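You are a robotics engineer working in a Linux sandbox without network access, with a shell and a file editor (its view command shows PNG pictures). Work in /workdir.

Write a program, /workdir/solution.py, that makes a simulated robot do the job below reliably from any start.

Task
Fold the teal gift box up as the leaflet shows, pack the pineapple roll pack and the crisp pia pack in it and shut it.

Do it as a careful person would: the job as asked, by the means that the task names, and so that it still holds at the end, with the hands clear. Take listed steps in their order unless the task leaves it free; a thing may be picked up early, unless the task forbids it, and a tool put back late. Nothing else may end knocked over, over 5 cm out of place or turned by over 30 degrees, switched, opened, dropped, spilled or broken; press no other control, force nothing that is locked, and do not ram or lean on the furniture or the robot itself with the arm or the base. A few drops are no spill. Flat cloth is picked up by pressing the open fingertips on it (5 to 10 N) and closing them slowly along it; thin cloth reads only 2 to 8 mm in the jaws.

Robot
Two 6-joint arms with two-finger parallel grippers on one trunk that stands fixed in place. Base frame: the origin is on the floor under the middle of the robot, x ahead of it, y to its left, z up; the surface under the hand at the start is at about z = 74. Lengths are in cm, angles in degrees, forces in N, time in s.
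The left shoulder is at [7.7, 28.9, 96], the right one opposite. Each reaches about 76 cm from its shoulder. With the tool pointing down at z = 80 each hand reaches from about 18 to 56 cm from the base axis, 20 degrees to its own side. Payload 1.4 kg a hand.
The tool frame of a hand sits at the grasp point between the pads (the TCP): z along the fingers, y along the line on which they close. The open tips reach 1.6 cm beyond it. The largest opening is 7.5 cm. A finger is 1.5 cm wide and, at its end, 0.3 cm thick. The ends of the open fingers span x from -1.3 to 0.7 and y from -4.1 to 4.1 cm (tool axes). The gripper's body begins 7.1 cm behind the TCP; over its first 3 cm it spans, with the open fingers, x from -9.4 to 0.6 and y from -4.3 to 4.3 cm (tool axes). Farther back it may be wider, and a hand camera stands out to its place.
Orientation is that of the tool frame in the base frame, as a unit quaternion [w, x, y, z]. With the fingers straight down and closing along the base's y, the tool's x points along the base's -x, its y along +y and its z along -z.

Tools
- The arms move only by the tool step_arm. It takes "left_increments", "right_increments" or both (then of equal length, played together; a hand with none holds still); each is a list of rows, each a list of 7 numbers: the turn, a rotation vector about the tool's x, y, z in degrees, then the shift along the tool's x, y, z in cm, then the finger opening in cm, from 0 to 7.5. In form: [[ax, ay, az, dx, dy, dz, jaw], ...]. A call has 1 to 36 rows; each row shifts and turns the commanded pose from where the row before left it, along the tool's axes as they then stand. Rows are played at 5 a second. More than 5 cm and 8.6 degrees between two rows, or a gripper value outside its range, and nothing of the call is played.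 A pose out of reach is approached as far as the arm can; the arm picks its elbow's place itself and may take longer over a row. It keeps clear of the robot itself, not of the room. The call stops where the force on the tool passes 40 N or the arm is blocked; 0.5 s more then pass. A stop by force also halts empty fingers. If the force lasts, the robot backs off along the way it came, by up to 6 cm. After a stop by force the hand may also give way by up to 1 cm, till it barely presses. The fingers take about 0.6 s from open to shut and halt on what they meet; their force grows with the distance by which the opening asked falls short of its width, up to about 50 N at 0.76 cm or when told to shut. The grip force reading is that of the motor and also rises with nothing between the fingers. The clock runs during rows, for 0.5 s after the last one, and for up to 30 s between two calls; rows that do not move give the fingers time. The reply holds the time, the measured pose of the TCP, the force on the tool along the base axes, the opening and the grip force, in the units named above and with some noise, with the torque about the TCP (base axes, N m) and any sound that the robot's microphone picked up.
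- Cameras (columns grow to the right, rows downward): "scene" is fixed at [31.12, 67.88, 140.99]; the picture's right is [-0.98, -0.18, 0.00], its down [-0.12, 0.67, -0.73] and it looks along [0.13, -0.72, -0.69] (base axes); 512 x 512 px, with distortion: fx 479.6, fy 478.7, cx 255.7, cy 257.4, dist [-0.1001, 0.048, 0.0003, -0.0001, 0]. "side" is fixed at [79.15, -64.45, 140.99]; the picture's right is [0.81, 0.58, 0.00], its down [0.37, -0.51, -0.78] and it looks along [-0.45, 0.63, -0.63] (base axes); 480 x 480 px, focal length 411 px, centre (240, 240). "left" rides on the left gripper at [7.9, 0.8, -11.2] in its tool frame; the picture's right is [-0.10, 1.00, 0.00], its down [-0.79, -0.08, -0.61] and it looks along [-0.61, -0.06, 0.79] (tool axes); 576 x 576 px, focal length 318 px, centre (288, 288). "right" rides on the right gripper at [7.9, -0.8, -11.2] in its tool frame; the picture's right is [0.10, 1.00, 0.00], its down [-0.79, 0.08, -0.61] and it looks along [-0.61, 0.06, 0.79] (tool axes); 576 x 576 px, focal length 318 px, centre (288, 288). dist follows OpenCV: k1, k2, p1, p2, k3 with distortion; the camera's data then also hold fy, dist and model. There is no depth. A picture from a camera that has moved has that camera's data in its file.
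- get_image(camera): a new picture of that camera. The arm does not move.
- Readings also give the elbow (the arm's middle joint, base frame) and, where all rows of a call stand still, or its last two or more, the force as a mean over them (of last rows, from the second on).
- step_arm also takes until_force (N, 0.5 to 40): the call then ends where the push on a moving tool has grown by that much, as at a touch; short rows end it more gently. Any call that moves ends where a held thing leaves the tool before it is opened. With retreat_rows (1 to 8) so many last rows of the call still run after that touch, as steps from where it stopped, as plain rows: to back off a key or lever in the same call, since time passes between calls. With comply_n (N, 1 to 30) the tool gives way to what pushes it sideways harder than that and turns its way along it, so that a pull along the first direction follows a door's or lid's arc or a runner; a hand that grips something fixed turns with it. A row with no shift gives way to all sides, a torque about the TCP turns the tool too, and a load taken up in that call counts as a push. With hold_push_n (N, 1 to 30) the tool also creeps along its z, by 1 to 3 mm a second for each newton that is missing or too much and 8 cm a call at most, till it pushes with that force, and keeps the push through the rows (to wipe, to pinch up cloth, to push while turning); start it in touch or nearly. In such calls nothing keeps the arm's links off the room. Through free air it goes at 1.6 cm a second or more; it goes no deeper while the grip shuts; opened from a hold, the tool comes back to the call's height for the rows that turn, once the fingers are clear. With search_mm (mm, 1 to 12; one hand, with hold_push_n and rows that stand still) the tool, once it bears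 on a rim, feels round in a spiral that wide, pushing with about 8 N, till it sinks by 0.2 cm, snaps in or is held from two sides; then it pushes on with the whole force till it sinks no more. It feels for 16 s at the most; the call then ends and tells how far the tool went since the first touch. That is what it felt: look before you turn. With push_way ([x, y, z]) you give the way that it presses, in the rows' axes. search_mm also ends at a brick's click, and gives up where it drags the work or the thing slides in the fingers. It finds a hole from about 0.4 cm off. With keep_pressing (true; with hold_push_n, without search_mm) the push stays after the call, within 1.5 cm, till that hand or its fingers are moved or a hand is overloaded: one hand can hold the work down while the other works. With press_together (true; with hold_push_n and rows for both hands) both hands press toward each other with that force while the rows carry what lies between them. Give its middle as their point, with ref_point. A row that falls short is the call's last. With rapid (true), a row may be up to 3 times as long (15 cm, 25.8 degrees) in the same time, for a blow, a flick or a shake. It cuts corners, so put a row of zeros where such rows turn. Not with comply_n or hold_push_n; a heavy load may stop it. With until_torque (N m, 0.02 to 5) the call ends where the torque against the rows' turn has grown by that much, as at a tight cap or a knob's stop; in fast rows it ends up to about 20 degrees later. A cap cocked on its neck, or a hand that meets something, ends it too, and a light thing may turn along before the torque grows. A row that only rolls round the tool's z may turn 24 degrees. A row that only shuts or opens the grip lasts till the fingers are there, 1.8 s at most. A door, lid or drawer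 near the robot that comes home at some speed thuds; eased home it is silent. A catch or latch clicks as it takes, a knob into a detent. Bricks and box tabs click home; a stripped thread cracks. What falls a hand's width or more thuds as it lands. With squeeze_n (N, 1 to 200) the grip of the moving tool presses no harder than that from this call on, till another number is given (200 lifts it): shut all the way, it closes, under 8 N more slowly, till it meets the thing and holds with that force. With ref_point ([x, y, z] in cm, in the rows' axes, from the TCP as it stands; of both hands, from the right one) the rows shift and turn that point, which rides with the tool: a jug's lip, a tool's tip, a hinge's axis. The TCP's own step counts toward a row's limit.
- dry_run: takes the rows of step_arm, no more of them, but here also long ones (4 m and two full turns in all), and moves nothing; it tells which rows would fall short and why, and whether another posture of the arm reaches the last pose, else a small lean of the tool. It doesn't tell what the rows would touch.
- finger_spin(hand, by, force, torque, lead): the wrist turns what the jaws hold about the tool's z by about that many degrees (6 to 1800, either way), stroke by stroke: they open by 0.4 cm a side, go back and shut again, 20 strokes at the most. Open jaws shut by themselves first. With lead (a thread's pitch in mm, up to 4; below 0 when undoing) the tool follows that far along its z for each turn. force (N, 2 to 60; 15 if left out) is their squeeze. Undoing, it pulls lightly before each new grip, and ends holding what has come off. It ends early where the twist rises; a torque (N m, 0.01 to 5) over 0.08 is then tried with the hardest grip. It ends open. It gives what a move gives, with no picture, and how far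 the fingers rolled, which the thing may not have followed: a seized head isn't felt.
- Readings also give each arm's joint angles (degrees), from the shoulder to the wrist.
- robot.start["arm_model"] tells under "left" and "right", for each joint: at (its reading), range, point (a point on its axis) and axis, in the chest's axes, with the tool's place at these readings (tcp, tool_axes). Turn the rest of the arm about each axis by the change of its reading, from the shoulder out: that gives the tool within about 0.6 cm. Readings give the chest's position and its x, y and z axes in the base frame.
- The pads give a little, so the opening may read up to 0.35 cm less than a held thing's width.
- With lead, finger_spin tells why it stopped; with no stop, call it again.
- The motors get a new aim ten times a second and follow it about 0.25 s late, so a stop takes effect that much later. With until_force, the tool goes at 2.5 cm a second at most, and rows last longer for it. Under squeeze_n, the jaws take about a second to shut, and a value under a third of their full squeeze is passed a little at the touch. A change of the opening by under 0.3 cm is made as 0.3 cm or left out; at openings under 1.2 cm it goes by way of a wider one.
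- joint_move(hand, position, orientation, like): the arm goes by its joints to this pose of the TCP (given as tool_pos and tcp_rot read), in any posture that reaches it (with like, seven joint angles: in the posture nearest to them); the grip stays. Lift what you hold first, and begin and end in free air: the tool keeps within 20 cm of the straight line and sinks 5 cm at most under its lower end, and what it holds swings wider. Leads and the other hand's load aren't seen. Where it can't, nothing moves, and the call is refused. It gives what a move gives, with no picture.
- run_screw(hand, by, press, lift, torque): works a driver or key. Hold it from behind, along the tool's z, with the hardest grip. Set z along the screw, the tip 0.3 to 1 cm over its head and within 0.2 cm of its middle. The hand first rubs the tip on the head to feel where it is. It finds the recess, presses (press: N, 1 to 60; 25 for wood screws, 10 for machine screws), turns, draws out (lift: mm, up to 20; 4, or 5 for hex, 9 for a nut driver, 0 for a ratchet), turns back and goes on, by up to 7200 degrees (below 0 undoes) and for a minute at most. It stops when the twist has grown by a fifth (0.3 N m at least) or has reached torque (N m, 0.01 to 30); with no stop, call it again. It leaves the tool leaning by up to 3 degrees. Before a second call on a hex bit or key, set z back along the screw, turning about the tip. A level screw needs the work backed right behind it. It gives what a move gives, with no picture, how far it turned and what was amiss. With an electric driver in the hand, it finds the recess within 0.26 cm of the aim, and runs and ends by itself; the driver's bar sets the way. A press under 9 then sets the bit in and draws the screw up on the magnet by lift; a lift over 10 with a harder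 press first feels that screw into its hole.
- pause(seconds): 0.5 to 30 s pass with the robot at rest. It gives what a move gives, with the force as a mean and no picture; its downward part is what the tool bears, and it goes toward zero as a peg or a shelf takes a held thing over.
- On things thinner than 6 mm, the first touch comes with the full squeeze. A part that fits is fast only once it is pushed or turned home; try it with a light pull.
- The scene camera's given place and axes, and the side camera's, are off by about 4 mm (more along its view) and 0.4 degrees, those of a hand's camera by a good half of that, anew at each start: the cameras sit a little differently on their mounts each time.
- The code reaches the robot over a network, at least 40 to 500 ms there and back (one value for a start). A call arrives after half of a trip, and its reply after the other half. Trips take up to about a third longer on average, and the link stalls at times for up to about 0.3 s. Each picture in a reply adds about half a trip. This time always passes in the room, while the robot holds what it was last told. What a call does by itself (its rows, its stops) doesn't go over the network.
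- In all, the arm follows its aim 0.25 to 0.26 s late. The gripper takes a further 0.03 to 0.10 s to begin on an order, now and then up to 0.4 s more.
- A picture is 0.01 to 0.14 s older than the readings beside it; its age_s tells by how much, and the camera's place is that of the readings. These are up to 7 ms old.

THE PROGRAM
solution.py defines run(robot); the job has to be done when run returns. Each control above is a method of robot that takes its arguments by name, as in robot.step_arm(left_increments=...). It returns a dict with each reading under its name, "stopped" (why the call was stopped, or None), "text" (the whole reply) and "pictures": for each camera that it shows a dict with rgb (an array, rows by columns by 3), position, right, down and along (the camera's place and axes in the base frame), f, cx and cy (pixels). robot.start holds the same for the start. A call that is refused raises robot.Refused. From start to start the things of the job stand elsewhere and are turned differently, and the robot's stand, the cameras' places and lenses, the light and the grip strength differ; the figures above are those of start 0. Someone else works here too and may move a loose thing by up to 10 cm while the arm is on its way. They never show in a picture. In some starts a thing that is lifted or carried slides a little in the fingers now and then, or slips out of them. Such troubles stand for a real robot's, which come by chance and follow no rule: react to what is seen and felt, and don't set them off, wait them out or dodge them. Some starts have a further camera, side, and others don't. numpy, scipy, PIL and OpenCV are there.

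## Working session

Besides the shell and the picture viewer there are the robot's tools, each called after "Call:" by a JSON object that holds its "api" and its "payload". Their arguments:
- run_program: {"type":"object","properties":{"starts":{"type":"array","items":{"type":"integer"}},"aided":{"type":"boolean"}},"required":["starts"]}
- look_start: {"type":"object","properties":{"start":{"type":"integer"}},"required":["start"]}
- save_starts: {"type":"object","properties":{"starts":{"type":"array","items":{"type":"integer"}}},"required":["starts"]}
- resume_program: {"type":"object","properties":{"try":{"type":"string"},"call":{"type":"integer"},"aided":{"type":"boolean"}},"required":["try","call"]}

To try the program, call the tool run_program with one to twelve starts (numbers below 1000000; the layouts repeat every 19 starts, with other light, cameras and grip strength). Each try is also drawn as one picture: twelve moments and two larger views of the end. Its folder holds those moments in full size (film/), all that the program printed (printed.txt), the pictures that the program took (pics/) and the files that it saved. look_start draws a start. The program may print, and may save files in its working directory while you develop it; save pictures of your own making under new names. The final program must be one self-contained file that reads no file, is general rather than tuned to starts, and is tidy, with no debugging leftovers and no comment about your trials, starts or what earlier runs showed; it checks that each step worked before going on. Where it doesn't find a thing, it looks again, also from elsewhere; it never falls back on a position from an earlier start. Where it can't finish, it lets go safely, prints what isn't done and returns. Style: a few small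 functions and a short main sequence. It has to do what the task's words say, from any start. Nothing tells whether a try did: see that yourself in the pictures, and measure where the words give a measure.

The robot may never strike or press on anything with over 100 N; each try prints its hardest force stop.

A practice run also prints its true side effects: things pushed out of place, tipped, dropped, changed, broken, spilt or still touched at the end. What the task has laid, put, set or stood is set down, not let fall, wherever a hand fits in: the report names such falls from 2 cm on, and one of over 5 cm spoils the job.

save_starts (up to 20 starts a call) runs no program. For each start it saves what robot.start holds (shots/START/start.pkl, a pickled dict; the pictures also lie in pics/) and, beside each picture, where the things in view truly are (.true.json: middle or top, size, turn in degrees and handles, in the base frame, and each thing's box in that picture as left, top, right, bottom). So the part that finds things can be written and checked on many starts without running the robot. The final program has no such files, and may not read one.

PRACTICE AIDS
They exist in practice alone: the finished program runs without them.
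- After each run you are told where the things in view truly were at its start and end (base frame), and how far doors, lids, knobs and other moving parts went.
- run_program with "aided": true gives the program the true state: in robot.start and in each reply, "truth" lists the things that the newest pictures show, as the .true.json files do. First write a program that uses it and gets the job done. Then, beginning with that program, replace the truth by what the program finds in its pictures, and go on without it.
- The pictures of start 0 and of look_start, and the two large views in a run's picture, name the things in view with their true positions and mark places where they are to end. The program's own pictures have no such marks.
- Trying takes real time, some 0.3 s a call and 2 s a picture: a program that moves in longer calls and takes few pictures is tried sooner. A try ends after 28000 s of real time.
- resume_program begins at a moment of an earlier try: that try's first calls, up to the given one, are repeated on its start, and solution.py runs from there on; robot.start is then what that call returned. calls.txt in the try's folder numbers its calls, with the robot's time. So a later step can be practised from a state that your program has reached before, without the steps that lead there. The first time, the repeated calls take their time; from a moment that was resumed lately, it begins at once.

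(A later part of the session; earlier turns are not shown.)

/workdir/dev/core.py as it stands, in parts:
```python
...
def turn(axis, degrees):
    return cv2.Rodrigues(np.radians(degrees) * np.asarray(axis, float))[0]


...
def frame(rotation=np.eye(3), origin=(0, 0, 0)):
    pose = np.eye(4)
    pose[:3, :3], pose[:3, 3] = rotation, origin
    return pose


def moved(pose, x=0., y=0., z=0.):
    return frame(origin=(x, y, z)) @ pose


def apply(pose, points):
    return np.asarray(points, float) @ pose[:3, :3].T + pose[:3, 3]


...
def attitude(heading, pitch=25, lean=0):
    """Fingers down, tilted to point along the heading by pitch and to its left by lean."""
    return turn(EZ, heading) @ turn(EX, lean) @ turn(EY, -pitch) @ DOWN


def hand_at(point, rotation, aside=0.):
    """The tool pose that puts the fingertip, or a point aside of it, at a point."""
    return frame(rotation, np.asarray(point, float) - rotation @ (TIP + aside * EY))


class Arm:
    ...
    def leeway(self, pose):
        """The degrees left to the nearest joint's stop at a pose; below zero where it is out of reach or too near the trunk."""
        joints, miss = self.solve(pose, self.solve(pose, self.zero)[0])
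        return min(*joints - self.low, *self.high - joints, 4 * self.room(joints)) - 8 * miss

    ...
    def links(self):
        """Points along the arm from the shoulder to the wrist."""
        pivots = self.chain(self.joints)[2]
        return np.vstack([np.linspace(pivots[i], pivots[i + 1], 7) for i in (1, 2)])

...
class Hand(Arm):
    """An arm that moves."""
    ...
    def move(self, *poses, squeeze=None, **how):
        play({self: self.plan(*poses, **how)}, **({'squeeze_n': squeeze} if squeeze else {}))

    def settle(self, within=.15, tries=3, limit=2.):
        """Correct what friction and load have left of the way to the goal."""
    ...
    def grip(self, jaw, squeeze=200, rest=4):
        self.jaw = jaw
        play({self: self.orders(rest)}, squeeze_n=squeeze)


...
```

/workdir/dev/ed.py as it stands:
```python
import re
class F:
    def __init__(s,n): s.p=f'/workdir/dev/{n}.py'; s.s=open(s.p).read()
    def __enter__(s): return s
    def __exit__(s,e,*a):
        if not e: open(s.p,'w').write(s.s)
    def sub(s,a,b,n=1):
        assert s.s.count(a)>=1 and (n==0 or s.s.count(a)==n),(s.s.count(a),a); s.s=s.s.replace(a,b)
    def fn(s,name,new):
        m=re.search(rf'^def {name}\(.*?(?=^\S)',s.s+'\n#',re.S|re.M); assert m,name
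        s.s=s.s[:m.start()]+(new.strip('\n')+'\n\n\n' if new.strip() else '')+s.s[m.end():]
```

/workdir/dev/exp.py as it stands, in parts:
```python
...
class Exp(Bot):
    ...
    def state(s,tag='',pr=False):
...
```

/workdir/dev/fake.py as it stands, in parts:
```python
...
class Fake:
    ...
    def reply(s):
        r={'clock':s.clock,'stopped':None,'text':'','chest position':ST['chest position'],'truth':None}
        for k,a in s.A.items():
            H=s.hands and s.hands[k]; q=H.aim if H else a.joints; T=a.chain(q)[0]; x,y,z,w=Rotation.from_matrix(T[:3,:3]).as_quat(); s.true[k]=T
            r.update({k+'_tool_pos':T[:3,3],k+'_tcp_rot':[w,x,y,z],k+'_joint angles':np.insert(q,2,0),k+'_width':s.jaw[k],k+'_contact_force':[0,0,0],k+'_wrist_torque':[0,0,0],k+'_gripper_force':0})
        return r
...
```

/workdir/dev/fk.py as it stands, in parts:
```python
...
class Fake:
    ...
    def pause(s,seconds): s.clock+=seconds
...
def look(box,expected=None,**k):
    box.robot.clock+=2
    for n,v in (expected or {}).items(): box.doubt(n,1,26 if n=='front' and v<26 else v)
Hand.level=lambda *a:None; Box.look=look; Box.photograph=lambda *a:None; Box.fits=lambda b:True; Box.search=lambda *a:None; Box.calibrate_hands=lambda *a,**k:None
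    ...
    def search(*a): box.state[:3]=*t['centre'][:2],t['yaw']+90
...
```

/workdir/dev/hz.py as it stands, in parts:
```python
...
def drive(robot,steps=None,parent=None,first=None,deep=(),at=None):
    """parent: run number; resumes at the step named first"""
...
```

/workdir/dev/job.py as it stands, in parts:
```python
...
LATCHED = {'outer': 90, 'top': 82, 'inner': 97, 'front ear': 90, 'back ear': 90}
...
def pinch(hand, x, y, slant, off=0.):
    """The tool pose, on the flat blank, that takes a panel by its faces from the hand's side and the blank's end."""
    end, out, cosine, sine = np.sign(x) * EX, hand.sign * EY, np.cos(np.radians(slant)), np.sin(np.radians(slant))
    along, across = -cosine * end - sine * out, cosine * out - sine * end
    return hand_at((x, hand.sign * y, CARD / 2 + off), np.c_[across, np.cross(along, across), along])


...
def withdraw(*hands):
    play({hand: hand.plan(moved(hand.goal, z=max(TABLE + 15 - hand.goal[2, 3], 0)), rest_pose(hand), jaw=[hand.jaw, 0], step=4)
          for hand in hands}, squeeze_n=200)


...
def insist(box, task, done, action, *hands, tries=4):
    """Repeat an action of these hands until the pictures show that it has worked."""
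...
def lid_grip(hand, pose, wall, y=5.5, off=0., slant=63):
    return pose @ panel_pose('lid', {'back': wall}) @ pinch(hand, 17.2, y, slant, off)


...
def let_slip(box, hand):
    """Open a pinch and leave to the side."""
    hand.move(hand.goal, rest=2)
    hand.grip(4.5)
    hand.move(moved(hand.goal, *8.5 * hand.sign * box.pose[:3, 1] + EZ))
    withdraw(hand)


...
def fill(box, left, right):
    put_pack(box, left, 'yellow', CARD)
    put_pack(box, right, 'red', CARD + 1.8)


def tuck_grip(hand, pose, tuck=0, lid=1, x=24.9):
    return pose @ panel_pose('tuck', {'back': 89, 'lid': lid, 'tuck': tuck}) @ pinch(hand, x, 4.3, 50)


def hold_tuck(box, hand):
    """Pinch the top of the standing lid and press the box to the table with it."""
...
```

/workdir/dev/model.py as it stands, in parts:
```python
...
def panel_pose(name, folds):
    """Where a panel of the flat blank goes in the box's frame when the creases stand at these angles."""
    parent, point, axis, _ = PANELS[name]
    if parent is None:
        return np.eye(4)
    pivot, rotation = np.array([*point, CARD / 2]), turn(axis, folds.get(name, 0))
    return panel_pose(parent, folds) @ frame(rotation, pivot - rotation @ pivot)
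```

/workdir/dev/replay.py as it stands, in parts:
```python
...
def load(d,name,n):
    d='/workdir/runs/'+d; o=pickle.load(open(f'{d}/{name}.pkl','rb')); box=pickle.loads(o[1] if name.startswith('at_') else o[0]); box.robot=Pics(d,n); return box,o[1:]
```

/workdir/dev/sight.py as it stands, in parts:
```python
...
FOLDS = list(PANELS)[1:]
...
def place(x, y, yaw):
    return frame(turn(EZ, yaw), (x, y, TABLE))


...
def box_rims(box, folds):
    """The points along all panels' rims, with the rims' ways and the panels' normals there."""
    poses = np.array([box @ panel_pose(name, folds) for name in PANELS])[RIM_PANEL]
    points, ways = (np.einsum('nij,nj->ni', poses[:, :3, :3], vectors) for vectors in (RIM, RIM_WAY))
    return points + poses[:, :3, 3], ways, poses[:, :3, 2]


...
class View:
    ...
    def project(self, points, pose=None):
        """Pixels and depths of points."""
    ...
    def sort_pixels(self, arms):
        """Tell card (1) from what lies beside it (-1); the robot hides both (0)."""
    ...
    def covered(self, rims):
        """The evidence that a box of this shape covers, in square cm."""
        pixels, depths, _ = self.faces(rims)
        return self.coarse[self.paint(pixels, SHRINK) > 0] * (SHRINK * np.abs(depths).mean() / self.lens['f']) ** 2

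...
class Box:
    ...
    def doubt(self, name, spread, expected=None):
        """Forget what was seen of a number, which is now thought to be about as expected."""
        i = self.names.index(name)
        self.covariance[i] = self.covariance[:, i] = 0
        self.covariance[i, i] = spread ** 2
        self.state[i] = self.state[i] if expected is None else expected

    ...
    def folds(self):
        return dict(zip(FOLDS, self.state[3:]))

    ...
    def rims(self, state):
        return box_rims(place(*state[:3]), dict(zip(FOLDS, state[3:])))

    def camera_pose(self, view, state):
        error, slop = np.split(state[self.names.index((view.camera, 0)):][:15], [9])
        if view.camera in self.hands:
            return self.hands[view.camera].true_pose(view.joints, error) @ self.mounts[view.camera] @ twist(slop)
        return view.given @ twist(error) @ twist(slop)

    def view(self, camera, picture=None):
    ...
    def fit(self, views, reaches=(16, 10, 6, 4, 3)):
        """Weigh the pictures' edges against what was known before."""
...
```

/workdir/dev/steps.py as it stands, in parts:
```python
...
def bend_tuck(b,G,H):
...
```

Call:
{"api": "resume_program", "payload": {"try": "095_start14", "call": 382, "aided": true}}

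```text
start 14: the program ran to its end; ended at 947 s after 262 calls; force stops 1, the hardest at 40 N; side effects: none; picture: runs/097_start14/film.png
truly, at the start (base frame, cm): teal gift box middle [43.9, 5.6, 74.1], turned -108.0 degrees; pineapple roll pack middle [61.5, 30.3, 74.9], turned -22.0 degrees; teal gift box inside top [44.3, 5.5, 74.3], turned -108.0 degrees; crisp pia pack middle [43.2, -22.9, 74.9], turned 22.0 degrees; teal gift box right front ear middle [32.2, -1.7, 74.1], turned to -0.0 degrees (shut 90.0, open 0.0); teal gift box right inner wall middle [38.2, -11.6, 74.1], turned to 0.0 degrees (shut 90.0, open 0.0); teal gift box right wall top middle [39.3, -8.4, 74.1], turned to 0.0 degrees (shut 90.0, open 0.0); teal gift box right outer wall middle [40.3, -5.2, 74.1], turned to -0.0 degrees (shut 90.0, open 0.0); teal gift box front wall middle [35.4, 8.4, 74.1], turned to 0.0 degrees (shut 90.0, open 0.0); teal gift box right back ear middle [49.0, -7.2, 74.1], turned to 0.0 degrees (shut 90.0, open 0.0); teal gift box back wall middle [52.4, 2.8, 74.1], turned to -0.0 degrees (shut 90.0, open 0.0); teal gift box left front ear middle [38.8, 18.5, 74.1], turned to -0.0 degrees (shut 90.0, open 0.0); teal gift box right lid wing middle [57.9, -8.9, 74.1], turned to 0.0 degrees (shut 90.0, open 0.0); teal gift box left outer wall middle [47.5, 16.5, 74.1], turned to -0.0 degrees (shut 90.0, open 0.0); teal gift box left inner wall middle [49.5, 22.9, 74.1], turned to 0.0 degrees (shut 90.0, open 0.0); teal gift box lid middle [60.8, 0.1, 74.1], turned to -0.0 degrees (shut 90.0, open 0.0)
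truly, at the end (base frame, cm): teal gift box middle [42.2, 1.2, 74.1], turned -87.0 degrees; pineapple roll pack middle [41.9, 1.7, 75.2], turned 3.0 degrees; teal gift box inside top [42.6, 1.2, 74.3], turned -87.0 degrees; crisp pia pack middle [42.5, 0.7, 77.0], turned 3.0 degrees; teal gift box left lid wing middle [45.6, 8.4, 86.1], turned to 94.6 degrees (shut 90.0, open 0.0); teal gift box left wall top middle [41.7, 9.2, 80.3], turned to 81.0 degrees (shut 90.0, open 0.0); teal gift box left outer wall middle [41.7, 9.5, 77.2], turned to 89.6 degrees (shut 90.0, open 0.0); teal gift box right lid wing middle [46.5, -5.6, 86.1], turned to 94.8 degrees (shut 90.0, open 0.0); teal gift box left inner wall middle [41.8, 8.8, 77.4], turned to 98.3 degrees (shut 90.0, open 0.0); teal gift box right wall top middle [42.7, -6.8, 80.3], turned to 80.3 degrees (shut 90.0, open 0.0); teal gift box right outer wall middle [42.7, -7.2, 77.2], turned to 89.6 degrees (shut 90.0, open 0.0); teal gift box right inner wall middle [42.7, -6.4, 77.4], turned to 98.9 degrees (shut 90.0, open 0.0); teal gift box tuck flap middle [48.5, 1.6, 94.4], turned to 1.2 degrees (shut 90.0, open 0.0); teal gift box lid middle [48.3, 1.5, 86.0], turned to -1.2 degrees (shut 90.0, open 0.0); teal gift box front wall middle [36.3, 0.8, 77.2], turned to 89.5 degrees (shut 90.0, open 0.0); teal gift box back wall middle [48.1, 1.5, 77.2], turned to 89.7 degrees (shut 90.0, open 0.0)
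truly, parts that move: teal gift box right front ear turns from 90 (shut) to 0 (open) degrees: -0 at the start, -25.5 to 157.3 on the way, 89.5 at the end; teal gift box right inner wall turns from 90 (shut) to 0 (open) degrees: 0 at the start, 0 to 102.6 on the way, 98.9 at the end; teal gift box right wall top turns from 90 (shut) to 0 (open) degrees: 0 at the start, 0 to 98.9 on the way, 80.3 at the end; teal gift box right outer wall turns from 90 (shut) to 0 (open) degrees: -0 at the start, -0.4 to 90.4 on the way, 89.6 at the end; teal gift box front wall turns from 90 (shut) to 0 (open) degrees: 0 at the start, 0 to 147.3 on the way, 89.5 at the end; teal gift box right back ear turns from 90 (shut) to 0 (open) degrees: 0 at the start, -24.5 to 165.3 on the way, 89.5 at the end; teal gift box back wall turns from 90 (shut) to 0 (open) degrees: -0 at the start, -0 to 147.2 on the way, 89.7 at the end; teal gift box left front ear turns from 90 (shut) to 0 (open) degrees: -0 at the start, -26 to 153.6 on the way, 89.5 at the end
Trouble while trying to latch the right side: stopped in row 1 (right hand): the force on the tool passed its limit at 40 N (the readings are from after the stop); the commanded pose is now the measured one
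```

```bash
cd /workdir && dev/ll 097 14 382 900 | grep -vE "withdraw|let_slip|hold_lid|lean_lid:3.. [LR]" | sed -E 's/ F \[.*gap [0-9.]+//; s/true \[[^]]*\]/T/' | awk '/^ T/{printf "%s",$0; next}{printf "\n%s",$0}' | cut -c1-200
```

```text
 T F=88 B=81 RFe=84 RBe=88 LI=15 RI=13 LW=12 T LBe=88 T 
#390 lean_lid:360 [40.8 0.2 5.5] d[-0.6 0.3 0.5] q0.86 F=90 B=81 LFe=81 RFe=80/84 LBe=83/88 RBe=84/88 LI=15 RI=14 LW=13.
394 roll_side:431 L at [-2.3 22.4 0.9] err [-0.2 0.1 0] w 0.00/43 T LFe=84 lid=1
396 roll_side:433 L at [-2.4 18.7 1.1] err [-0.3 0.1 -0.3] w 0.00/43 T B=80 LO=3 LT=5 LI=28
398 follow:428 L at [-2.2 17.2 3.4] err [-0.1 0 0.1] w 0.00/43 T LO=9 LT=9 LI=36
400 follow:428 L at [-2.1 15.9 5.7] err [0 0.1 0.1] w 0.00/43 T B=81 LO=22 LI=34
402 follow:428 L at [-2.2 15 6.4] err [-0.1 -0.1 0.1] w 3.50/0 T B=79 LO=43 LI=33 lid=2
404 follow:428 L at [-1.9 13.5 7.1] err [0.2 -0.1 0.3] w 5.99/0 T LFe=86 LO=61 LT=7 LI=30
406 follow:428 L at [-1.9 10.7 7.5] err [0.2 -0.3 0.4] w 6.50/0 T F=87 LFe=88 LO=78
408 follow:428 L at [-2 8.3 7.2] err [0.2 -0.3 0.3] w 6.50/0 T LFe=90 LBe=90 LO=90 LI=32
#410 roll_side:435 [40.9 0 5.2] d[-0.5 0.2 0.2] q0.86 F=90/87 B=80 LFe=81/90 RFe=80 LBe=83/90 RBe=85/88 LO=93 LT=8? LI=32? RI=14 LW=14. T B=88
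#416 lean_lid:360 [40.7 0 5.4] d[-0.7 0.1 0.4] q0.86 F=89/87 B=89 LFe=81/90 RFe=80 LBe=83/90 RBe=85/88 LO=93 LT=8 LI=32 RI=14 LW=14.
420 follow:428 L at [-2 7.6 6.5] err [0.1 0.2 0.1] w 5.99/0 T LT=18 LI=43
422 follow:428 L at [-1.7 6.4 6.2] err [0.4 -0.3 0.4] w 5.59/0 T LT=32 LI=47
424 follow:428 L at [-1.9 5.9 5] err [0.2 -0.4 0.4] w 5.30/0 T LT=51 LI=51
426 follow:428 L at [-1.6 6 3.3] err [0.2 -0.5 0.3] w 4.64/0 T LT=75 LI=53
428 follow:428 L at [-1.4 6.4 2.4] err [0.1 -0.4 0.3] w 4.01/0 T LO=88 LT=91
430 follow:428 L at [-1.2 6.7 2] err [0.1 -0.4 0.4] w 3.00/0 T LT=98 LI=56
432 roll_side:438 L at [-1.3 6.9 1.8] err [0.1 -0.3 0.2] w 3.00/0 T LI=58
434 roll_side:441 L at [-1 7.4 1.9] err [0.3 -0.4 0.4] w 1.92/25 T LO=90 LT=81 LI=86
436 roll_side:442 L at [-1.4 7.8 1.6] err [0 -0.1 0.2] w 1.63/29 heard: click, click T LI=100
438 roll_side:443 L at [-1.9 8.1 0.7] err [-0.6 0.2 -0.7] w 3.04/0 T F=88 LI=98
440 roll_side:444 L at [-1.3 7.8 1.4] err [0 0.3 -0.1] w 3.06/0 T  T  T  T  T 
#451 roll_side:449 [40.9 0.2 5] d[-0.6 0.3 0] q0.79 F=89 B=89 LFe=84/90 RFe=80/84 LBe=84/90 RBe=85/88 LO=89 LT=72?/81 LI=95?/98 RI=14 LW=14. T  T  T  T lid=1 LW=4
#465 lean_lid:360 [41.2 0.1 4.9] d[-0.7 0.2 -0.1] q0.75 F=89 B=89 LFe=84 RFe=80/84 LBe=84 RBe=85/88 LO=89 LT=72/81 LI=95/98 RI=14 LW=14/4
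469 roll_side:431 R at [-2.1 -22.1 1.1] err [0 0.2 0.2] w 0.00/41 T 
471 roll_side:432 R at [-1.9 -22.4 1] err [0.2 0 0.1] w 0.00/41 T 
473 roll_side:432 R at [-2 -22.3 1] err [0.1 0 0.1] w 0.00/42 T 
475 roll_side:433 R at [-1.9 -19.8 0.9] err [0.3 -1.1 -0.5] w 0.00/41 T RT=2 RI=18 lid=-0
477 follow:428 R at [-1.4 -17.6 3.5] err [0.7 -0.4 0.2] w 0.00/40 T RO=5 RT=11 RI=32
479 follow:428 R at [-1.9 -15.8 5.7] err [0.2 0 0.1] w 0.00/41 T RO=22 RI=28
481 follow:428 R at [-1.9 -15 6.7] err [0.2 0.1 0.3] w 3.50/0 T RO=42 RT=9 RI=26
483 follow:428 R at [-1.8 -13.5 7.2] err [0.3 0.1 0.4] w 5.99/0 T RFe=86 RO=59 RI=25
485 follow:428 R at [-1.8 -10.7 7.6] err [0.2 0.3 0.5] w 6.48/0 T RFe=88 RO=78 RT=7 RI=23
487 follow:428 R at [-1.9 -8.4 7.3] err [0.2 0.3 0.5] w 6.50/0 T RFe=90 RBe=90 RO=90 RT=8 RI=24
#489 roll_side:435 [41.1 0.9 4.3] d[-0.7 0.4 0.3] q0.78 F=89 B=89 LFe=84 RFe=80/90 LBe=84 RBe=85/90 LO=89 LT=72/81 LI=95/98 RO=90 RT=4?/8 RI=30?/24 LW=14/4 T B=90 lid=1
#495 lean_lid:360 [41 1 3.7] d[-0.7 0.5 -0.3] q0.78 F=89 B=89 LFe=85 RFe=80/90 LBe=84 RBe=85/90 LO=90 LT=72/81 LI=96/98 RO=90 RT=4/8 RI=30/24 LW=13/4
499 follow:428 R at [-1.8 -7.9 6.5] err [0.4 -0.4 0.1] w 5.99/0 T RT=28 RI=34
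501 follow:428 R at [-1.6 -6.4 6.4] err [0.5 0.3 0.6] w 5.59/0 T RT=44
503 follow:428 R at [-1.7 -5.9 5.1] err [0.3 0.5 0.5] w 5.28/1 T RT=68
505 follow:428 R at [-1.4 -6 3.6] err [0.4 0.5 0.5] w 4.43/0 T RO=88 RT=94 RI=33
507 follow:428 R at [-1.1 -6.2 2.7] err [0.3 0.6 0.7] w 3.93/0 T RO=90 RT=99 RI=41
509 follow:428 R at [-1 -6.6 2.4] err [0.3 0.6 0.8] w 2.94/2 T RI=54
511 roll_side:438 R at [-1.1 -7 1.7] err [0.2 0.2 0.1] w 2.94/1 T RI=59
513 roll_side:441 R at [-1 -7.3 1.8] err [0.3 0.5 0.3] w 2.03/25 T RT=83 RI=82
515 roll_side:442 R at [-1.1 -7.3 1.6] err [0.2 0.6 0.2] w 1.50/30 T RT=78 RI=102
517 roll_side:443 R at [-1.5 -7.7 0.9] err [-0.2 0.2 -0.5] w 3.00/0
! #517 roll_side:443 stopped in row 1 (right hand): the force on the tool passed its limit at 40 N (the readings are from after the stop); the commanded pose is now the measured one [] T RT=79 RI=100
519 roll_side:443 L at [6 5.7 11.5] err [0.1 0.3 0.1] w 0.21/56 T 
521 back_off:62 R at [-1.5 -8.3 1.1] err [0 -0.6 0.2] w 4.46/0
522 back_off:62 R at [-3.4 -6.9 6.4] err [0 -0.1 0.1] w 5.97/0
524 back_off:65 R at [-8.9 -27.6 19.6] err [-0.1 -0.1 -0.4] w 0.00/39
525 back_off:62 L at [5.5 6.1 11] err [-0.5 0.4 -0.5] w 1.71/0
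526 back_off:62 L at [6 9.6 15.2] err [0.1 0.3 -0.1] w 3.21/0
528 back_off:65 L at [-5.3 26.3 20.1] err [0 -0.1 0.1] w 0.00/43
#529 fold_sides:455 [41.3 1.4 4.2] d[-0.6 0.3 0.2] q0.75 F=90 B=87/90 LFe=85 RFe=83/90 LBe=83 RBe=81/90 LO=89 LT=84?/81 LI=105?/98 RO=96/90 RT=4/80 RI=53/99 LW=19/12
== fill after call 532 t=749.4
#536 seek_pack:114 find_pack yellow [37.3 39.2 74 -0.8] T
537 take_pack:139 L at [-3.2 38 3.8] err [-0.6 -0.1 -0.2] w 7.50/0
538 take_pack:140 L at [-2.4 38.2 4.1] err [0.2 0.2 0.1] w 7.50/0
539 take_pack:140 L at [-2.4 38.2 4.1] err [0.2 0.1 0.1] w 7.50/0
#540 take_pack:142 fit_pack yellow [37.3 39.8 74 0] T
541 take_pack:144 L at [-2.9 38.8 0.5] err [-0.3 0 0] w 7.50/0
542 take_pack:145 L at [-2.2 38.7 0.6] err [0.3 0 0.1] w 7.50/0
543 grip_gently:127 L at [-2.2 38.8 0.6] err [0.4 0 0.1] w 5.79/0
544 grip_gently:128 L at [-2.2 38.8 0.7] err [0.4 0.1 0.2] w 4.64/2
! #544 grip_gently:128 stopped in row 2 (left hand): the held thing left the tool; the commanded pose is now the measured one []
545 grip_gently:128 R at [-9.4 -27.8 19.7] err [-0.1 0 -0.3] w 0.00/39
546 put_pack:464 L at [-1.3 0.2 8.3] err [-0.1 0.2 0.3] w 4.64/2
547 put_pack:465 L at [-1.1 -0.5 8.2] err [0.1 -0.5 0.2] w 4.64/1
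548 put_pack:465 L at [-1.2 0 7.9] err [0 0 -0.1] w 4.64/2
#549 put_pack:466 [41.3 1.3 4.3] d[-0.6 0.2 0.3] q0.52 F=90 B=87/90 LFe=85/90 RFe=83/90 LBe=83 RBe=81 LO=91 LT=84/81 LI=106/98 RO=96/90 RT=4/80 RI=53/99 LW=18/12
553 put_pack:467 L at [-1.3 0.1 2] err [-0.2 0.1 0.2] w 4.64/2
554 put_pack:468 L at [-1.2 0.2 0.9] err [-0.4 0.2 0.2] w 4.64/2
555 put_pack:469 L at [-1.4 0.3 0.5] err [-0.5 0.3 -0.2] w 6.44/0
556 put_pack:470 L at [-4.4 15.9 13] err [0 -0.1 0] w 6.44/0
#558 put_pack:472 [41.3 1.4 4] d[-0.6 0.3 0] q0.47 F=90 B=87/90 LFe=85/90 RFe=83/90 LBe=83 RBe=81 LO=91 LT=84/81 LI=105/98 RO=96/90 RT=4/80 RI=53/99 LW=18/12
#565 seek_pack:114 find_pack red [37.8 -39.7 74 0] T
566 take_pack:139 R at [-8 -40.6 3.8] err [-0.2 0 -0.2] w 7.45/0
567 take_pack:140 R at [-7.5 -40.7 4] err [0.2 0 0] w 7.45/0
568 take_pack:140 R at [-7.5 -40.8 4.1] err [0.2 -0.1 0.1] w 7.45/0
#569 take_pack:142 fit_pack red [37.6 -40.1 74 0] T
570 take_pack:144 R at [-8.2 -41 0.4] err [-0.2 0 -0.1] w 7.45/0
571 grip_gently:127 R at [-8.1 -41 0.4] err [-0.1 0.1 -0.1] w 5.76/0
572 grip_gently:128 R at [-8.1 -41 0.5] err [-0.1 0.1 0] w 5.11/4
! #572 grip_gently:128 stopped in row 2 (right hand): the held thing left the tool; the commanded pose is now the measured one []
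573 grip_gently:128 L at [-5.5 26.1 20] err [0 0 0] w 0.00/43
! #573 grip_gently:128 stopped in row 1 (right hand): the held thing left the tool; the commanded pose is now the measured one []
574 grip_gently:128 R at [-8.1 -41 0.5] err [-0.1 0.1 0] w 5.11/4
575 put_pack:464 R at [-1.2 -0.2 8.2] err [0 -0.2 0.2] w 5.11/4
576 put_pack:465 R at [-1.1 0.3 8.3] err [0.1 0.3 0.3] w 5.11/4
577 put_pack:465 R at [-1.2 -0.3 7.8] err [0 -0.3 -0.2] w 5.11/4
#578 put_pack:466 [41.3 1.5 3.8] d[-0.6 0.4 -0.2] q0.32 F=89 B=87/90 LFe=85/90 RFe=83/90 LBe=83 RBe=81 LO=90 LT=84/81 LI=105/98 RO=96/90 RT=4/80 RI=53/99 lid=4/1 LW=18/12
582 put_pack:467 R at [-1.2 -0.2 3.6] err [-0.1 -0.2 0] w 5.11/4
583 put_pack:468 R at [-1.1 -0.3 2.5] err [-0.2 -0.4 0] w 5.11/3
584 put_pack:469 R at [-1.1 -0.3 2.4] err [-0.2 -0.3 -0.1] w 6.42/0
585 put_pack:470 R at [-4.4 -16.1 13] err [0.1 -0.1 0] w 6.42/0
#587 put_pack:472 [41.3 1.4 4] d[-0.6 0.3 0] q0.37 F=89 B=86/90 LFe=85/90 RFe=83/90 LBe=83 RBe=80 LO=90 LT=84/81 LI=105/98 RO=96/90 RT=4/80 RI=53/99 lid=4/1 LW=18/12
== fold_wings after call 590 t=828.3
591 hold_tuck:487 L at [5.9 11.2 19.8] err [-0.1 -0.1 0.1] w 5.04/0
592 hold_tuck:488 L at [5.8 4.2 19.4] err [-0.2 -0.2 0.2] w 5.04/0
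593 hold_tuck:489 L at [6.3 4.3 19.3] err [0.3 0 0.1] w 5.04/0
594 hold_tuck:490 L at [6.3 4.3 19.4] err [0.4 0 0.2] w 0.21/56
595 hold_tuck:491 L at [6.3 4.3 19.2] err [0.4 0.1 0.1] w 0.21/56
#596 hold_tuck:492 [41.4 1.4 4.4] d[-0.6 0.3 0.4] q0.30 F=90 B=86/90 LFe=85 RFe=83 LBe=83 RBe=80 LO=90 LT=84/81 LI=105/98 RO=96/90 RT=4/80 RI=53/99 lid=4/-1 LW=18/12
600 sweep_wing:503 R at [8.4 -10.9 12] err [-0.2 0.2 0.2] w 0.00/40
601 sweep_wing:504 R at [8.7 -11.1 11.9] err [0.1 0 0.1] w 0.00/40
602 sweep_wing:505 R at [1.9 -6.9 11.9] err [-0.5 0.4 0.1] w 0.00/41
603 sweep_wing:506 R at [2.4 -7.3 11.8] err [0 0.1 0] w 0.00/41
604 sweep_wing:507 R at [5.1 -4 13.2] err [0.9 0.2 1.4] w 0.00/41
605 sweep_wing:508 R at [4.9 -3.9 12.7] err [0.7 0.3 0.9] w 0.00/41
606 sweep_wing:508 R at [4.4 -4 12.1] err [0.3 0.1 0.3] w 0.00/41
608 sweep_wing:510 R at [-0.8 -15.2 11.9] err [0.2 -0.2 0.1] w 0.00/41
#614 sweep_wing:513 [41.5 1.3 4.4] d[-0.6 0.3 0.4] q0.38 F=90 B=86/90 LFe=85 RFe=83/90 LBe=83 RBe=80 LO=90 LT=84/81 LI=105/98 RO=96/90 RT=4/80 RI=53/99 lid=4/-1 LW=17/12 RW=92/95
618 hold_tuck:487 R at [6.1 -11.4 19.9] err [0.1 -0.1 0.2] w 4.96/0
619 hold_tuck:488 R at [5.8 -4.3 19.7] err [-0.1 0 0.5] w 4.96/0
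620 hold_tuck:489 R at [6.3 -4.3 19.3] err [0.3 0 0.1] w 4.96/0
621 hold_tuck:490 R at [6.3 -4.4 19.1] err [0.4 0 -0.1] w 0.21/56
622 hold_tuck:491 R at [6.3 -4.4 19] err [0.4 -0.1 -0.1] w 0.21/56
#623 hold_tuck:492 [41.5 1.5 3.8] d[-0.7 0.4 -0.2] q0.47 F=91 B=87/90 LFe=85 RFe=84 LBe=83 RBe=80 LO=89 LT=84/81 LI=105/98 RO=96/90 RT=4/80 RI=53/99 LW=17/12 RW=91/95
627 sweep_wing:503 L at [8.6 10.9 12.5] err [0 -0.2 0.7] w 0.00/43
628 sweep_wing:504 L at [9.1 11.2 11.9] err [0.5 0.2 0.1] w 0.00/43
629 sweep_wing:505 L at [1.7 6.9 11.8] err [-0.7 -0.6 0] w 0.00/43
630 sweep_wing:506 L at [2.5 7.5 11.9] err [0.1 0.1 0.1] w 0.00/43
631 sweep_wing:507 L at [4.9 3.6 13.2] err [0.8 -0.5 1.4] w 0.00/43
632 sweep_wing:508 L at [4.8 3.7 12.5] err [0.6 -0.3 0.7] w 0.00/43
633 sweep_wing:508 L at [4.4 4 12] err [0.3 -0.1 0.2] w 0.00/43
635 sweep_wing:510 L at [-0.9 15.2 11.8] err [0 0.2 0] w 0.00/43
#641 sweep_wing:513 [41.6 1.4 3.4] d[-0.6 0.2 0.4] q0.44 F=91 B=87/90 LFe=85 RFe=84 LBe=83 RBe=80 LO=89 LT=84/81 LI=105/98 RO=96/90 RT=4/80 RI=53/99 LW=93? RW=91/95
== end after call 644 t=945.5
```

```bash
cd /workdir && dev/ll 095 15 130 200 | grep -v withdraw | sed -E 's/ gap [0-9.]+//' | cut -c1-150 | head -30
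```

```text
130 lift_back:257 L at [15.5 7.6 0.2] err [-0.2 0.4 -0.2] w 0.00/41 F [0 3 1]
131 lift_back:260 L at [6 7 9.5] err [1.1 0.2 -0.5] w 0.00/40 F [7 3 -1]
132 lift_back:261 L at [5.7 7 9.9] err [0.8 0.2 -0.1] w 0.00/41 F [8 2 -2]
133 lift_back:262 L at [14.8 14.5 5.3] err [0.4 0.5 0.1] w 0.00/40 F [-5 0 2]
134 lift_back:263 R at [-1.6 -4.1 6.8] err [0.2 -0.1 -0.2] w 5.97/0 F [0 -1 -2]
#136 lift_back:265 [28.7 -0.1 -3.7] d[-0.1 -0.1 0.3] q0.92 B=40 LW=27.
140 slide:279 L at [14.3 13.3 8.1] err [0.4 -0.2 -0.1] w 6.47/0 F [-5 0 0]
141 slide:280 L at [9.7 5.7 10.4] err [-0.1 0.2 -0.4] w 6.47/0 F [5 -1 -1]
142 slide:281 L at [9.6 5.5 10.9] err [-0.1 0 0.1] w 6.47/0 F [2 1 -1]
143 slide:282 L at [8.7 5.2 11.7] err [-1 -0.2 0.8] w 0.22/34 F [1 0 0]
144 slide:283 L at [15.6 6.3 11.9] err [-0.8 -0.3 1.1] w 0.23/35 F [-7 0 1]
145 slide:284 L at [15.7 6.4 11.7] err [-0.7 -0.3 0.9] w 0.23/35 F [0 0 5]
146 slide:284 L at [16 6.4 11.4] err [-0.4 -0.3 0.5] w 0.23/36 F [0 0 5]
147 slide:285 L at [17.5 7.2 9.4] err [1.1 0.4 -1.4] w 5.98/0 F [1 0 1]
148 slide:286 L at [20.9 7.4 7.8] err [0.1 0.4 0] w 5.98/0 F [-8 1 1]
149 slide:287 L at [20.6 15.7 8.1] err [0.3 0.7 0.2] w 5.98/0 F [-8 0 0]
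#151 slide:289 [30.5 -2.9 1.1] d[-0.3 -0.2 0.1] q0.90 B=39 lid=1/6 LW=17/11
155 slide:279 L at [14.2 13.5 7.8] err [0.2 0 -0.2] w 6.53/0 F [-6 0 1]
156 slide:280 L at [9.6 5.5 10.4] err [-0.1 0 -0.4] w 6.53/0 F [5 0 -1]
157 slide:281 L at [9.7 5.5 10.8] err [0 0 0] w 6.53/0 F [4 0 -1]
158 slide:282 L at [9.3 5.3 11.4] err [-0.4 -0.2 0.6] w 0.25/35 F [4 1 1]
159 slide:283 L at [14.9 7.9 11.7] err [-0.1 -0.2 0.9] w 0.25/35 F [-6 -1 1]
160 slide:284 L at [15 7.9 11.5] err [-0.1 -0.2 0.7] w 0.25/34 F [1 -1 6]
161 slide:284 L at [15 7.8 11.2] err [0 -0.3 0.4] w 0.25/35 F [2 -1 5]
162 slide:285 L at [15.2 8.4 9.7] err [0.2 0.3 -1.1] w 5.98/0 F [2 0 1]
163 slide:286 L at [19.8 8.4 7.8] err [0.1 0.4 0] w 5.98/0 F [-8 0 0]
164 slide:287 L at [20.1 16.6 7.9] err [0.3 0.6 0.2] w 5.98/0 F [-7 0 0]
#166 slide:289 [31.7 -2.3 3.4] d[-0.2 -0.2 0.4] q0.90 B=40 LW=12/9
170 slide:279 L at [14 13.6 7.9] err [0 0.1 -0.3] w 6.47/0 F [-4 0 0]
171 slide:280 L at [9.7 5.5 10.2] err [0 0 -0.6] w 6.47/0 F [4 0 -2]
```

```bash
cd /workdir && cat > /tmp/a.py <<'EOF'
import pickle
from job import *
class R: start=pickle.load(open('/workdir/shots/0/start.pkl','rb'))
H=Hand(R,'left')
for slant in 45,52,58,65,72:
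  print('slant',slant)
  for L in 5,12,20,30:
    print('  L',L,[[round(H.leeway(place(x,0,0)@panel_pose('lid',{'back':40,'lid':L})@pinch(H,17.2,y,slant,0))) for y in (5.5,13.5)] for x in (28,32,36,37.5)])
EOF
dev/py /tmp/a.py
```

```text
slant 45
  L 5 [[-5, -8], [-10, -13], [-16, -18], [-19, -20]]
  L 12 [[2, -3], [-5, -7], [-11, -13], [-14, -15]]
  L 20 [[18, 8], [4, -1], [-5, -6], [-7, -8]]
  L 30 [[35, 24], [26, 16], [13, 6], [6, 0]]
slant 52
  L 5 [[-1, -6], [-6, -10], [-12, -15], [-15, -17]]
  L 12 [[11, -1], [-2, -5], [-7, -10], [-10, -12]]
  L 20 [[26, 11], [14, 0], [-2, -4], [-4, -6]]
  L 30 [[31, 27], [30, 19], [22, 9], [17, 4]]
slant 58
  L 5 [[5, -4], [-3, -8], [-9, -12], [-11, -14]]
  L 12 [[19, 0], [4, -4], [-4, -8], [-7, -10]]
  L 20 [[22, 13], [22, 3], [5, -3], [-1, -5]]
  L 30 [[25, 25], [25, 21], [25, 12], [25, 7]]
slant 65
  L 5 [[13, -2], [1, -6], [-5, -9], [-7, -11]]
  L 12 [[15, 3], [15, -2], [-1, -6], [-3, -7]]
  L 20 [[16, 15], [16, 6], [17, -2], [12, -3]]
  L 30 [[19, 19], [19, 19], [19, 14], [19, 9]]
slant 72
  L 5 [[8, -1], [8, -4], [-1, -6], [-2, -8]]
  L 12 [[9, 5], [9, -1], [9, -4], [8, -5]]
  L 20 [[11, 12], [11, 8], [11, -1], [11, -2]]
  L 30 [[13, 13], [13, 13], [13, 13], [12, 11]]
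```

```bash
cd /workdir && cat > /tmp/e.py <<'EOF'
from ed import F
with F('sight') as f:
    f.sub("        self.views = []\n","        self.views, self.fixed, self.filled = [], set(), False\n")
    f.sub("""    @property
    def pose(self):""","""    def fix(self, folds):
        \"\"\"These creases are locked from now on.\"\"\"
        self.fixed |= set(folds)
        for name, angle in folds.items():
            self.doubt(name, 0, angle)

    @property
    def pose(self):""")
    f.sub("""        view.sort_pixels(np.vstack([hand.links() for side, hand in self.hands.items() if side != camera]))
""","""        contents = [apply(self.pose, (0, 0, 2))] if self.filled else []
        view.sort_pixels(np.vstack([hand.links() for side, hand in self.hands.items() if side != camera] + contents))
""")
    f.sub("def sort_pixels(self, arms):","def sort_pixels(self, hiding):")
    f.sub("the robot hides both (0).","the dark hands, and what is round the hiding points, are neither (0).")
    f.sub("self.project(arms)","self.project(hiding)")
    a=f.s.index("        for name in self.names[:3 + len(FOLDS)]:"); b=f.s.index("    def calibrate_hands")
    f.s=f.s[:a]+'''        expected = expected or {}
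        for name in set(FOLDS) - self.fixed:
            self.doubt(name, 15 if name in expected else creep, expected.get(name))
        for name, spread in SLIDE.items() if loose else ():
            self.doubt(name, loose * spread, expected.get(name))
        before = self.state.copy(), self.covariance.copy()
        self.fit(self.views, reaches)
        if not self.fits():
            near = self.evidence().sum(), self.state, self.covariance
            self.state, self.covariance = before
            self.search(self.views, 12.5, 40)
            for name, spread in SLIDE.items():
                self.doubt(name, spread)
            self.fit(self.views, reaches)
            if self.evidence().sum() < near[0] + 20:
                _, self.state, self.covariance = near

'''+f.s[b:]
    f.sub("SHRINK = 3\n","SLIDE = {'x': 1.2, 'y': 1.2, 'yaw': 4}\nSHRINK = 3\n")
    f.sub("""        inner = box_rims(np.eye(4), self.folds)[0]
""","""        for view in views:
            view.pose = self.camera_pose(view, self.state)
        inner = box_rims(np.eye(4), self.folds)[0]
""")
    f.sub("""    def fits(self):
        \"\"\"Whether the box covers card, and little else, in the last pictures.\"\"\"
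        evidence = np.hstack([view.covered(self.rims(self.state)) for view in self.views])
""","""    def evidence(self):
        return np.hstack([view.covered(self.rims(self.state)) for view in self.views])

    def fits(self):
        \"\"\"Whether the box covers card, and little else, in the last pictures.\"\"\"
        evidence = self.evidence()
""")
with F('core') as f:
    f.sub("""            hand.heard += reply['text']
""","")
    f.sub("""        if reply['stopped'] and hand.other""","""        hand.clicks = hand.other.clicks = hand.clicks + reply['text'].count('click')
        if reply['stopped'] and hand.other""")
    f.sub("self.robot, self.heard = robot, ''","self.robot, self.clicks = robot, 0")
with F('hz') as f:
    f.sub("H.__dict__.setdefault('levelled',0.)","H.__dict__.setdefault('levelled',0.); H.clicks=0\n        box.__dict__.setdefault('fixed',set()); box.__dict__.setdefault('filled',False)")
    f.sub("if abs(F[name])>3.5 or","if name in box.fixed and abs((t or F[name])-F[name])<4: continue\n        if abs(F[name])>3.5 or")
with F('job') as f:
    f.sub("        for way in [[w] for w in way]: hand.move","        hand.move")
    f.sub("LATCHED = {'outer': 90, 'top': 82, 'inner': 97,","LATCHED = {'outer': 89.6, 'top': 81, 'inner': 98.5,")
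    f.fn('carry','''
def carry(box, hand, x, within=(1.3, 5)):
    """Slide the box by its lid until it stands square at this distance before the robot."""
    def at(pose, wall, *where):
        return hand_at(apply(lid_grip(hand, pose, wall, *where), TIP), lid_grip(hand, pose, max(wall, 60), slant=58 if x > 40 else 66)[:3, :3])

    def slide(box, hand):
        wall = box['back'] + .45 * box['lid']
        lift = .09 * max(60 - wall, 0)
        hand.move(at(box.pose, wall, 13.5, 1), jaw=6.5, squeeze=200)
        hand.move(at(box.pose, wall, 5.5, 1), at(box.pose, wall, 5.5, lift), step=1.5)
        hand.settle(.3, 1)
        hand.grip(0, 40)
        hand.move(at(goal, 88 if x > 40 else wall, 5.5, lift), step=1)
        hand.settle(.2, 2)
        hand.grip(6.5)
        hand.move(at(goal, wall + 3), at(goal, wall + 3, 13.5), step=1.5)
        withdraw(hand)
        box.look({'x': x, 'y': 0, 'yaw': 0, 'back': wall, 'left wing': 12, 'lid': 2})

    goal = place(x, 0, 0)
    insist(box, 'move the box into reach', lambda: np.less(gap(box.pose, goal), within).all(), slide, hand)
''')
    a=f.s.index("    hand.heard = ''"); b=f.s.index("def put_pack")
    f.s=f.s[:a]+'''    for squeeze in 32, 40, 50:
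        hand.move(at(7.8, 1.6, 0), jaw=0, squeeze=squeeze, rest=8)
        hand.move(at(8, 1.5, -14), push=-8 * EZ, swing=2.5, rest=5)
        hand.move(at(8, 1.7, -12), rest=2)
        hand.move(hand.goal, at(7.7, 1.8, 0), jaw=3, swing=4)
        if hand.clicks > 1:
            break
    withdraw(hand)
    let_slip(box, helper)
    box.look({f'{hand.side} {part}': angle for part, angle in LATCHED.items()})


def fold_sides(box, left, right):
    for hand, helper in (left, right), (right, left):
        carry(box, left, 42.5, (2.2, 6))
        hand.clicks = helper.clicks = 0
        insist(box, f'latch the {hand.side} side', lambda: box[hand.side + ' outer'] > 80 and hand.clicks > 1, roll_side, hand, helper, tries=3)
        box.fix({f'{hand.side} {part}': angle for part, angle in LATCHED.items()})
    box.fix({'front': 89.5, 'back': 89.6})


'''+f.s[b:]
    f.sub("def fill(box, left, right):\n","def fill(box, left, right):\n    box.filled = True\n")
    a=f.s.index("STEPS = [")
    f.s=f.s[:a]+'''def bend_tuck(box, hand):
    """Bend the tuck flap over, but not so far that it loses the spring that keeps the box shut."""
    def at(tuck):
        return moved(tuck_grip(hand, box.pose, tuck, -1), z=-.1)

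    hold_tuck(box, hand)
    hand.move(*map(at, np.linspace(10, 84, 8)), push=-3 * EZ)
    hand.settle(.3, 1)
    box.robot.pause(seconds=15)
    hand.move(at(73), at(62), at(52))
    hand.grip(2)
    hand.move(hand.goal @ frame(origin=-6 * EZ), step=1.5)
    withdraw(hand)
    box.look({'tuck': 52, 'lid': 0})


def lid_point(panel, x, lid, tuck=0, off=.1):
    return apply(panel_pose(panel, {'back': 89.6, 'lid': lid, 'tuck': tuck}), (x, 0, -off))


def tucked(box):
    return box['lid'] > 63 and box['lid'] + box['tuck'] > 163


def guide_tuck(box, hand):
    """Lower the lid between two fingertips: one on the lid, and one that holds the tuck flap in behind the front wall."""
    def at(lid, tuck, off=.1):
        return box.pose @ hand_at(lid_point('tuck', 26.6, lid, tuck, off), attitude(-90, 52, max(lid - 49, -12)), -2.5)

    def follow(*way):
        hand.move(*[at(*stop) for stop in way], push=[turn(EY, -lid / 2) @ EZ * -3 for lid, _ in way], step=.6)
        hand.settle(.25, 2)
        box.look(dict(zip(('lid', 'tuck'), way[-1])))

    lid, tuck = box['lid'], box['tuck']
    hand.move(moved(at(lid, tuck, 3), y=14, z=1), at(lid, tuck, 3), jaw=5, squeeze=200)
    hand.move(at(lid, tuck, .4), step=.8)
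    hand.settle(.2, 2)
    follow((max(lid, 8), max(tuck, 72)), (max(lid, 22), 84), (max(lid, 36), 95))
    follow((max(lid, 47), 108), (max(lid, 55), 115))
    follow((58, 115), (63, 115), (70, 110))


def shut_lid(box, hand):
    """Lead the tuck flap in and press the lid home."""
    def at(lid, off=.1, jaw=OPEN):
        return box.pose @ hand_at(lid_point('lid', 18.7, lid, off=off), attitude(-90, 52, 18), jaw / 2)

    if tucked(box):
        hand.move(at(box['lid'], 5), at(box['lid'], 1), jaw=OPEN, squeeze=200)
    else:
        guide_tuck(box, hand)
        hand.move(at(73), jaw=OPEN, push=-2 * EZ, step=.3, rest=3)
        box.look({'lid': 73, 'tuck': 90})
    if tucked(box):
        hand.move(at(max(box['lid'], 82)), at(91), push=[-5 * EZ, -8 * EZ], step=.4)
        hand.settle(.2, 1)
        box.robot.pause(seconds=20)
    hand.move(moved(hand.goal, z=2), moved(hand.goal, z=7), step=1)
    withdraw(hand)
    box.look({'lid': 88, 'tuck': 90} if tucked(box) else {'lid': 50, 'tuck': 68})


def close_box(box, left, right):
    insist(box, 'bend the tuck flap', lambda: box['tuck'] > 38, bend_tuck, right)
    insist(box, 'shut the lid', lambda: box['lid'] > 86, shut_lid, left, tries=1)


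'''+f.s[a:]
    f.sub("(fold_wings, 'fold the wings in')]","(fold_wings, 'fold the wings in'), (close_box, 'shut the box')]")
EOF
dev/py /tmp/e.py; sed -i "s/for n,v in (expected or {}).items(): box.doubt(n,1,26 if n=='front' and v<26 else v)/for n,v in (expected or {}).items(): box.doubt(n,1,26 if n=='front' and v<26 else 100 if (n,v)==('tuck',90) else v)/" dev/fk.py;  dev/py dev/fk.py 0 1 2 3 4 5 8 15 | grep -v '{}$'
cat > solution.py <<'EOF'
import sys; sys.path.insert(0,'/workdir/dev')
import hz
from job import *
def prep(box,*h):
    box.filled=True; box.fix({f'{s} {p}':a for s in box.hands for p,a in LATCHED.items()}); box.fix({'front':89.5,'back':89.6}); box.look()
def run(robot): hz.drive(robot,[prep,close_box],'097','end',deep=('bend_tuck','follow','shut_lid:'))
EOF
```

```text
2 t=872 dq4 [-6, -1] {'slide:288 l off 0.1': 6.4}
```

Call:
{"api": "resume_program", "payload": {"try": "097_start14", "call": 644, "aided": true}}

```text
start 14: the program ran to its end; ended at 1041 s after 81 calls; force stops 1, the hardest at 40 N; side effects: none; picture: runs/098_start14/film.png
truly, at the start (base frame, cm): teal gift box middle [43.9, 5.6, 74.1], turned -108.0 degrees; pineapple roll pack middle [61.5, 30.3, 74.9], turned -22.0 degrees; teal gift box inside top [44.3, 5.5, 74.3], turned -108.0 degrees; crisp pia pack middle [43.2, -22.9, 74.9], turned 22.0 degrees; teal gift box right front ear middle [32.2, -1.7, 74.1], turned to -0.0 degrees (shut 90.0, open 0.0); teal gift box right inner wall middle [38.2, -11.6, 74.1], turned to 0.0 degrees (shut 90.0, open 0.0); teal gift box right wall top middle [39.3, -8.4, 74.1], turned to 0.0 degrees (shut 90.0, open 0.0); teal gift box right outer wall middle [40.3, -5.2, 74.1], turned to -0.0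 degrees (shut 90.0, open 0.0); teal gift box front wall middle [35.4, 8.4, 74.1], turned to 0.0 degrees (shut 90.0, open 0.0); teal gift box right back ear middle [49.0, -7.2, 74.1], turned to 0.0 degrees (shut 90.0, open 0.0); teal gift box back wall middle [52.4, 2.8, 74.1], turned to -0.0 degrees (shut 90.0, open 0.0); teal gift box left front ear middle [38.8, 18.5, 74.1], turned to -0.0 degrees (shut 90.0, open 0.0); teal gift box right lid wing middle [57.9, -8.9, 74.1], turned to 0.0 degrees (shut 90.0, open 0.0); teal gift box left outer wall middle [47.5, 16.5, 74.1], turned to -0.0 degrees (shut 90.0, open 0.0); teal gift box left inner wall middle [49.5, 22.9, 74.1], turned to 0.0 degrees (shut 90.0, open 0.0); teal gift box lid middle [60.8, 0.1, 74.1], turned to -0.0 degrees (shut 90.0, open 0.0)
truly, at the end (base frame, cm): pineapple roll pack middle [45.8, 2.1, 75.2], turned 2.0 degrees; crisp pia pack middle [46.3, 1.3, 77.0], turned 1.0 degrees; teal gift box left lid wing middle [45.9, 8.6, 82.1], turned to 94.5 degrees (shut 90.0, open 0.0); teal gift box left wall top middle [46.1, 9.6, 80.3], turned to 81.0 degrees (shut 90.0, open 0.0); teal gift box tuck flap middle [40.5, 1.4, 86.9], turned to 47.6 degrees (shut 90.0, open 0.0); teal gift box left outer wall middle [46.1, 9.9, 77.2], turned to 89.6 degrees (shut 90.0, open 0.0); teal gift box left inner wall middle [46.1, 9.2, 77.4], turned to 98.3 degrees (shut 90.0, open 0.0); teal gift box right lid wing middle [46.3, -5.5, 82.1], turned to 94.7 degrees (shut 90.0, open 0.0); teal gift box right wall top middle [46.5, -6.5, 80.3], turned to 80.4 degrees (shut 90.0, open 0.0); teal gift box right outer wall middle [46.6, -6.8, 77.2], turned to 89.6 degrees (shut 90.0, open 0.0); teal gift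 box right inner wall middle [46.5, -6.1, 77.4], turned to 98.9 degrees (shut 90.0, open 0.0); teal gift box lid middle [47.6, 1.6, 83.8], turned to 50.4 degrees (shut 90.0, open 0.0); teal gift box front wall middle [40.4, 1.4, 77.2], turned to 89.5 degrees (shut 90.0, open 0.0); teal gift box back wall middle [52.2, 1.7, 77.2], turned to 91.2 degrees (shut 90.0, open 0.0)
truly, parts that move: teal gift box right front ear turns from 90 (shut) to 0 (open) degrees: -0 at the start, -0 to 90.1 on the way, 89.5 at the end; teal gift box right inner wall turns from 90 (shut) to 0 (open) degrees: 0 at the start, 0 to 102.6 on the way, 98.9 at the end; teal gift box right wall top turns from 90 (shut) to 0 (open) degrees: 0 at the start, 0 to 98.9 on the way, 80.4 at the end; teal gift box right outer wall turns from 90 (shut) to 0 (open) degrees: -0 at the start, -0.4 to 90.4 on the way, 89.6 at the end; teal gift box front wall turns from 90 (shut) to 0 (open) degrees: 0 at the start, 0 to 89.5 on the way, 89.5 at the end; teal gift box right back ear turns from 90 (shut) to 0 (open) degrees: 0 at the start, 0 to 90.1 on the way, 89.5 at the end; teal gift box back wall turns from 90 (shut) to 0 (open) degrees: -0 at the start, -0 to 91.3 on the way, 91.2 at the end; teal gift box left front ear turns from 90 (shut) to 0 (open) degrees: -0 at the start, -0 to 90.1 on the way, 89.5 at the end
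STOP in close_box could not shut the lid
```

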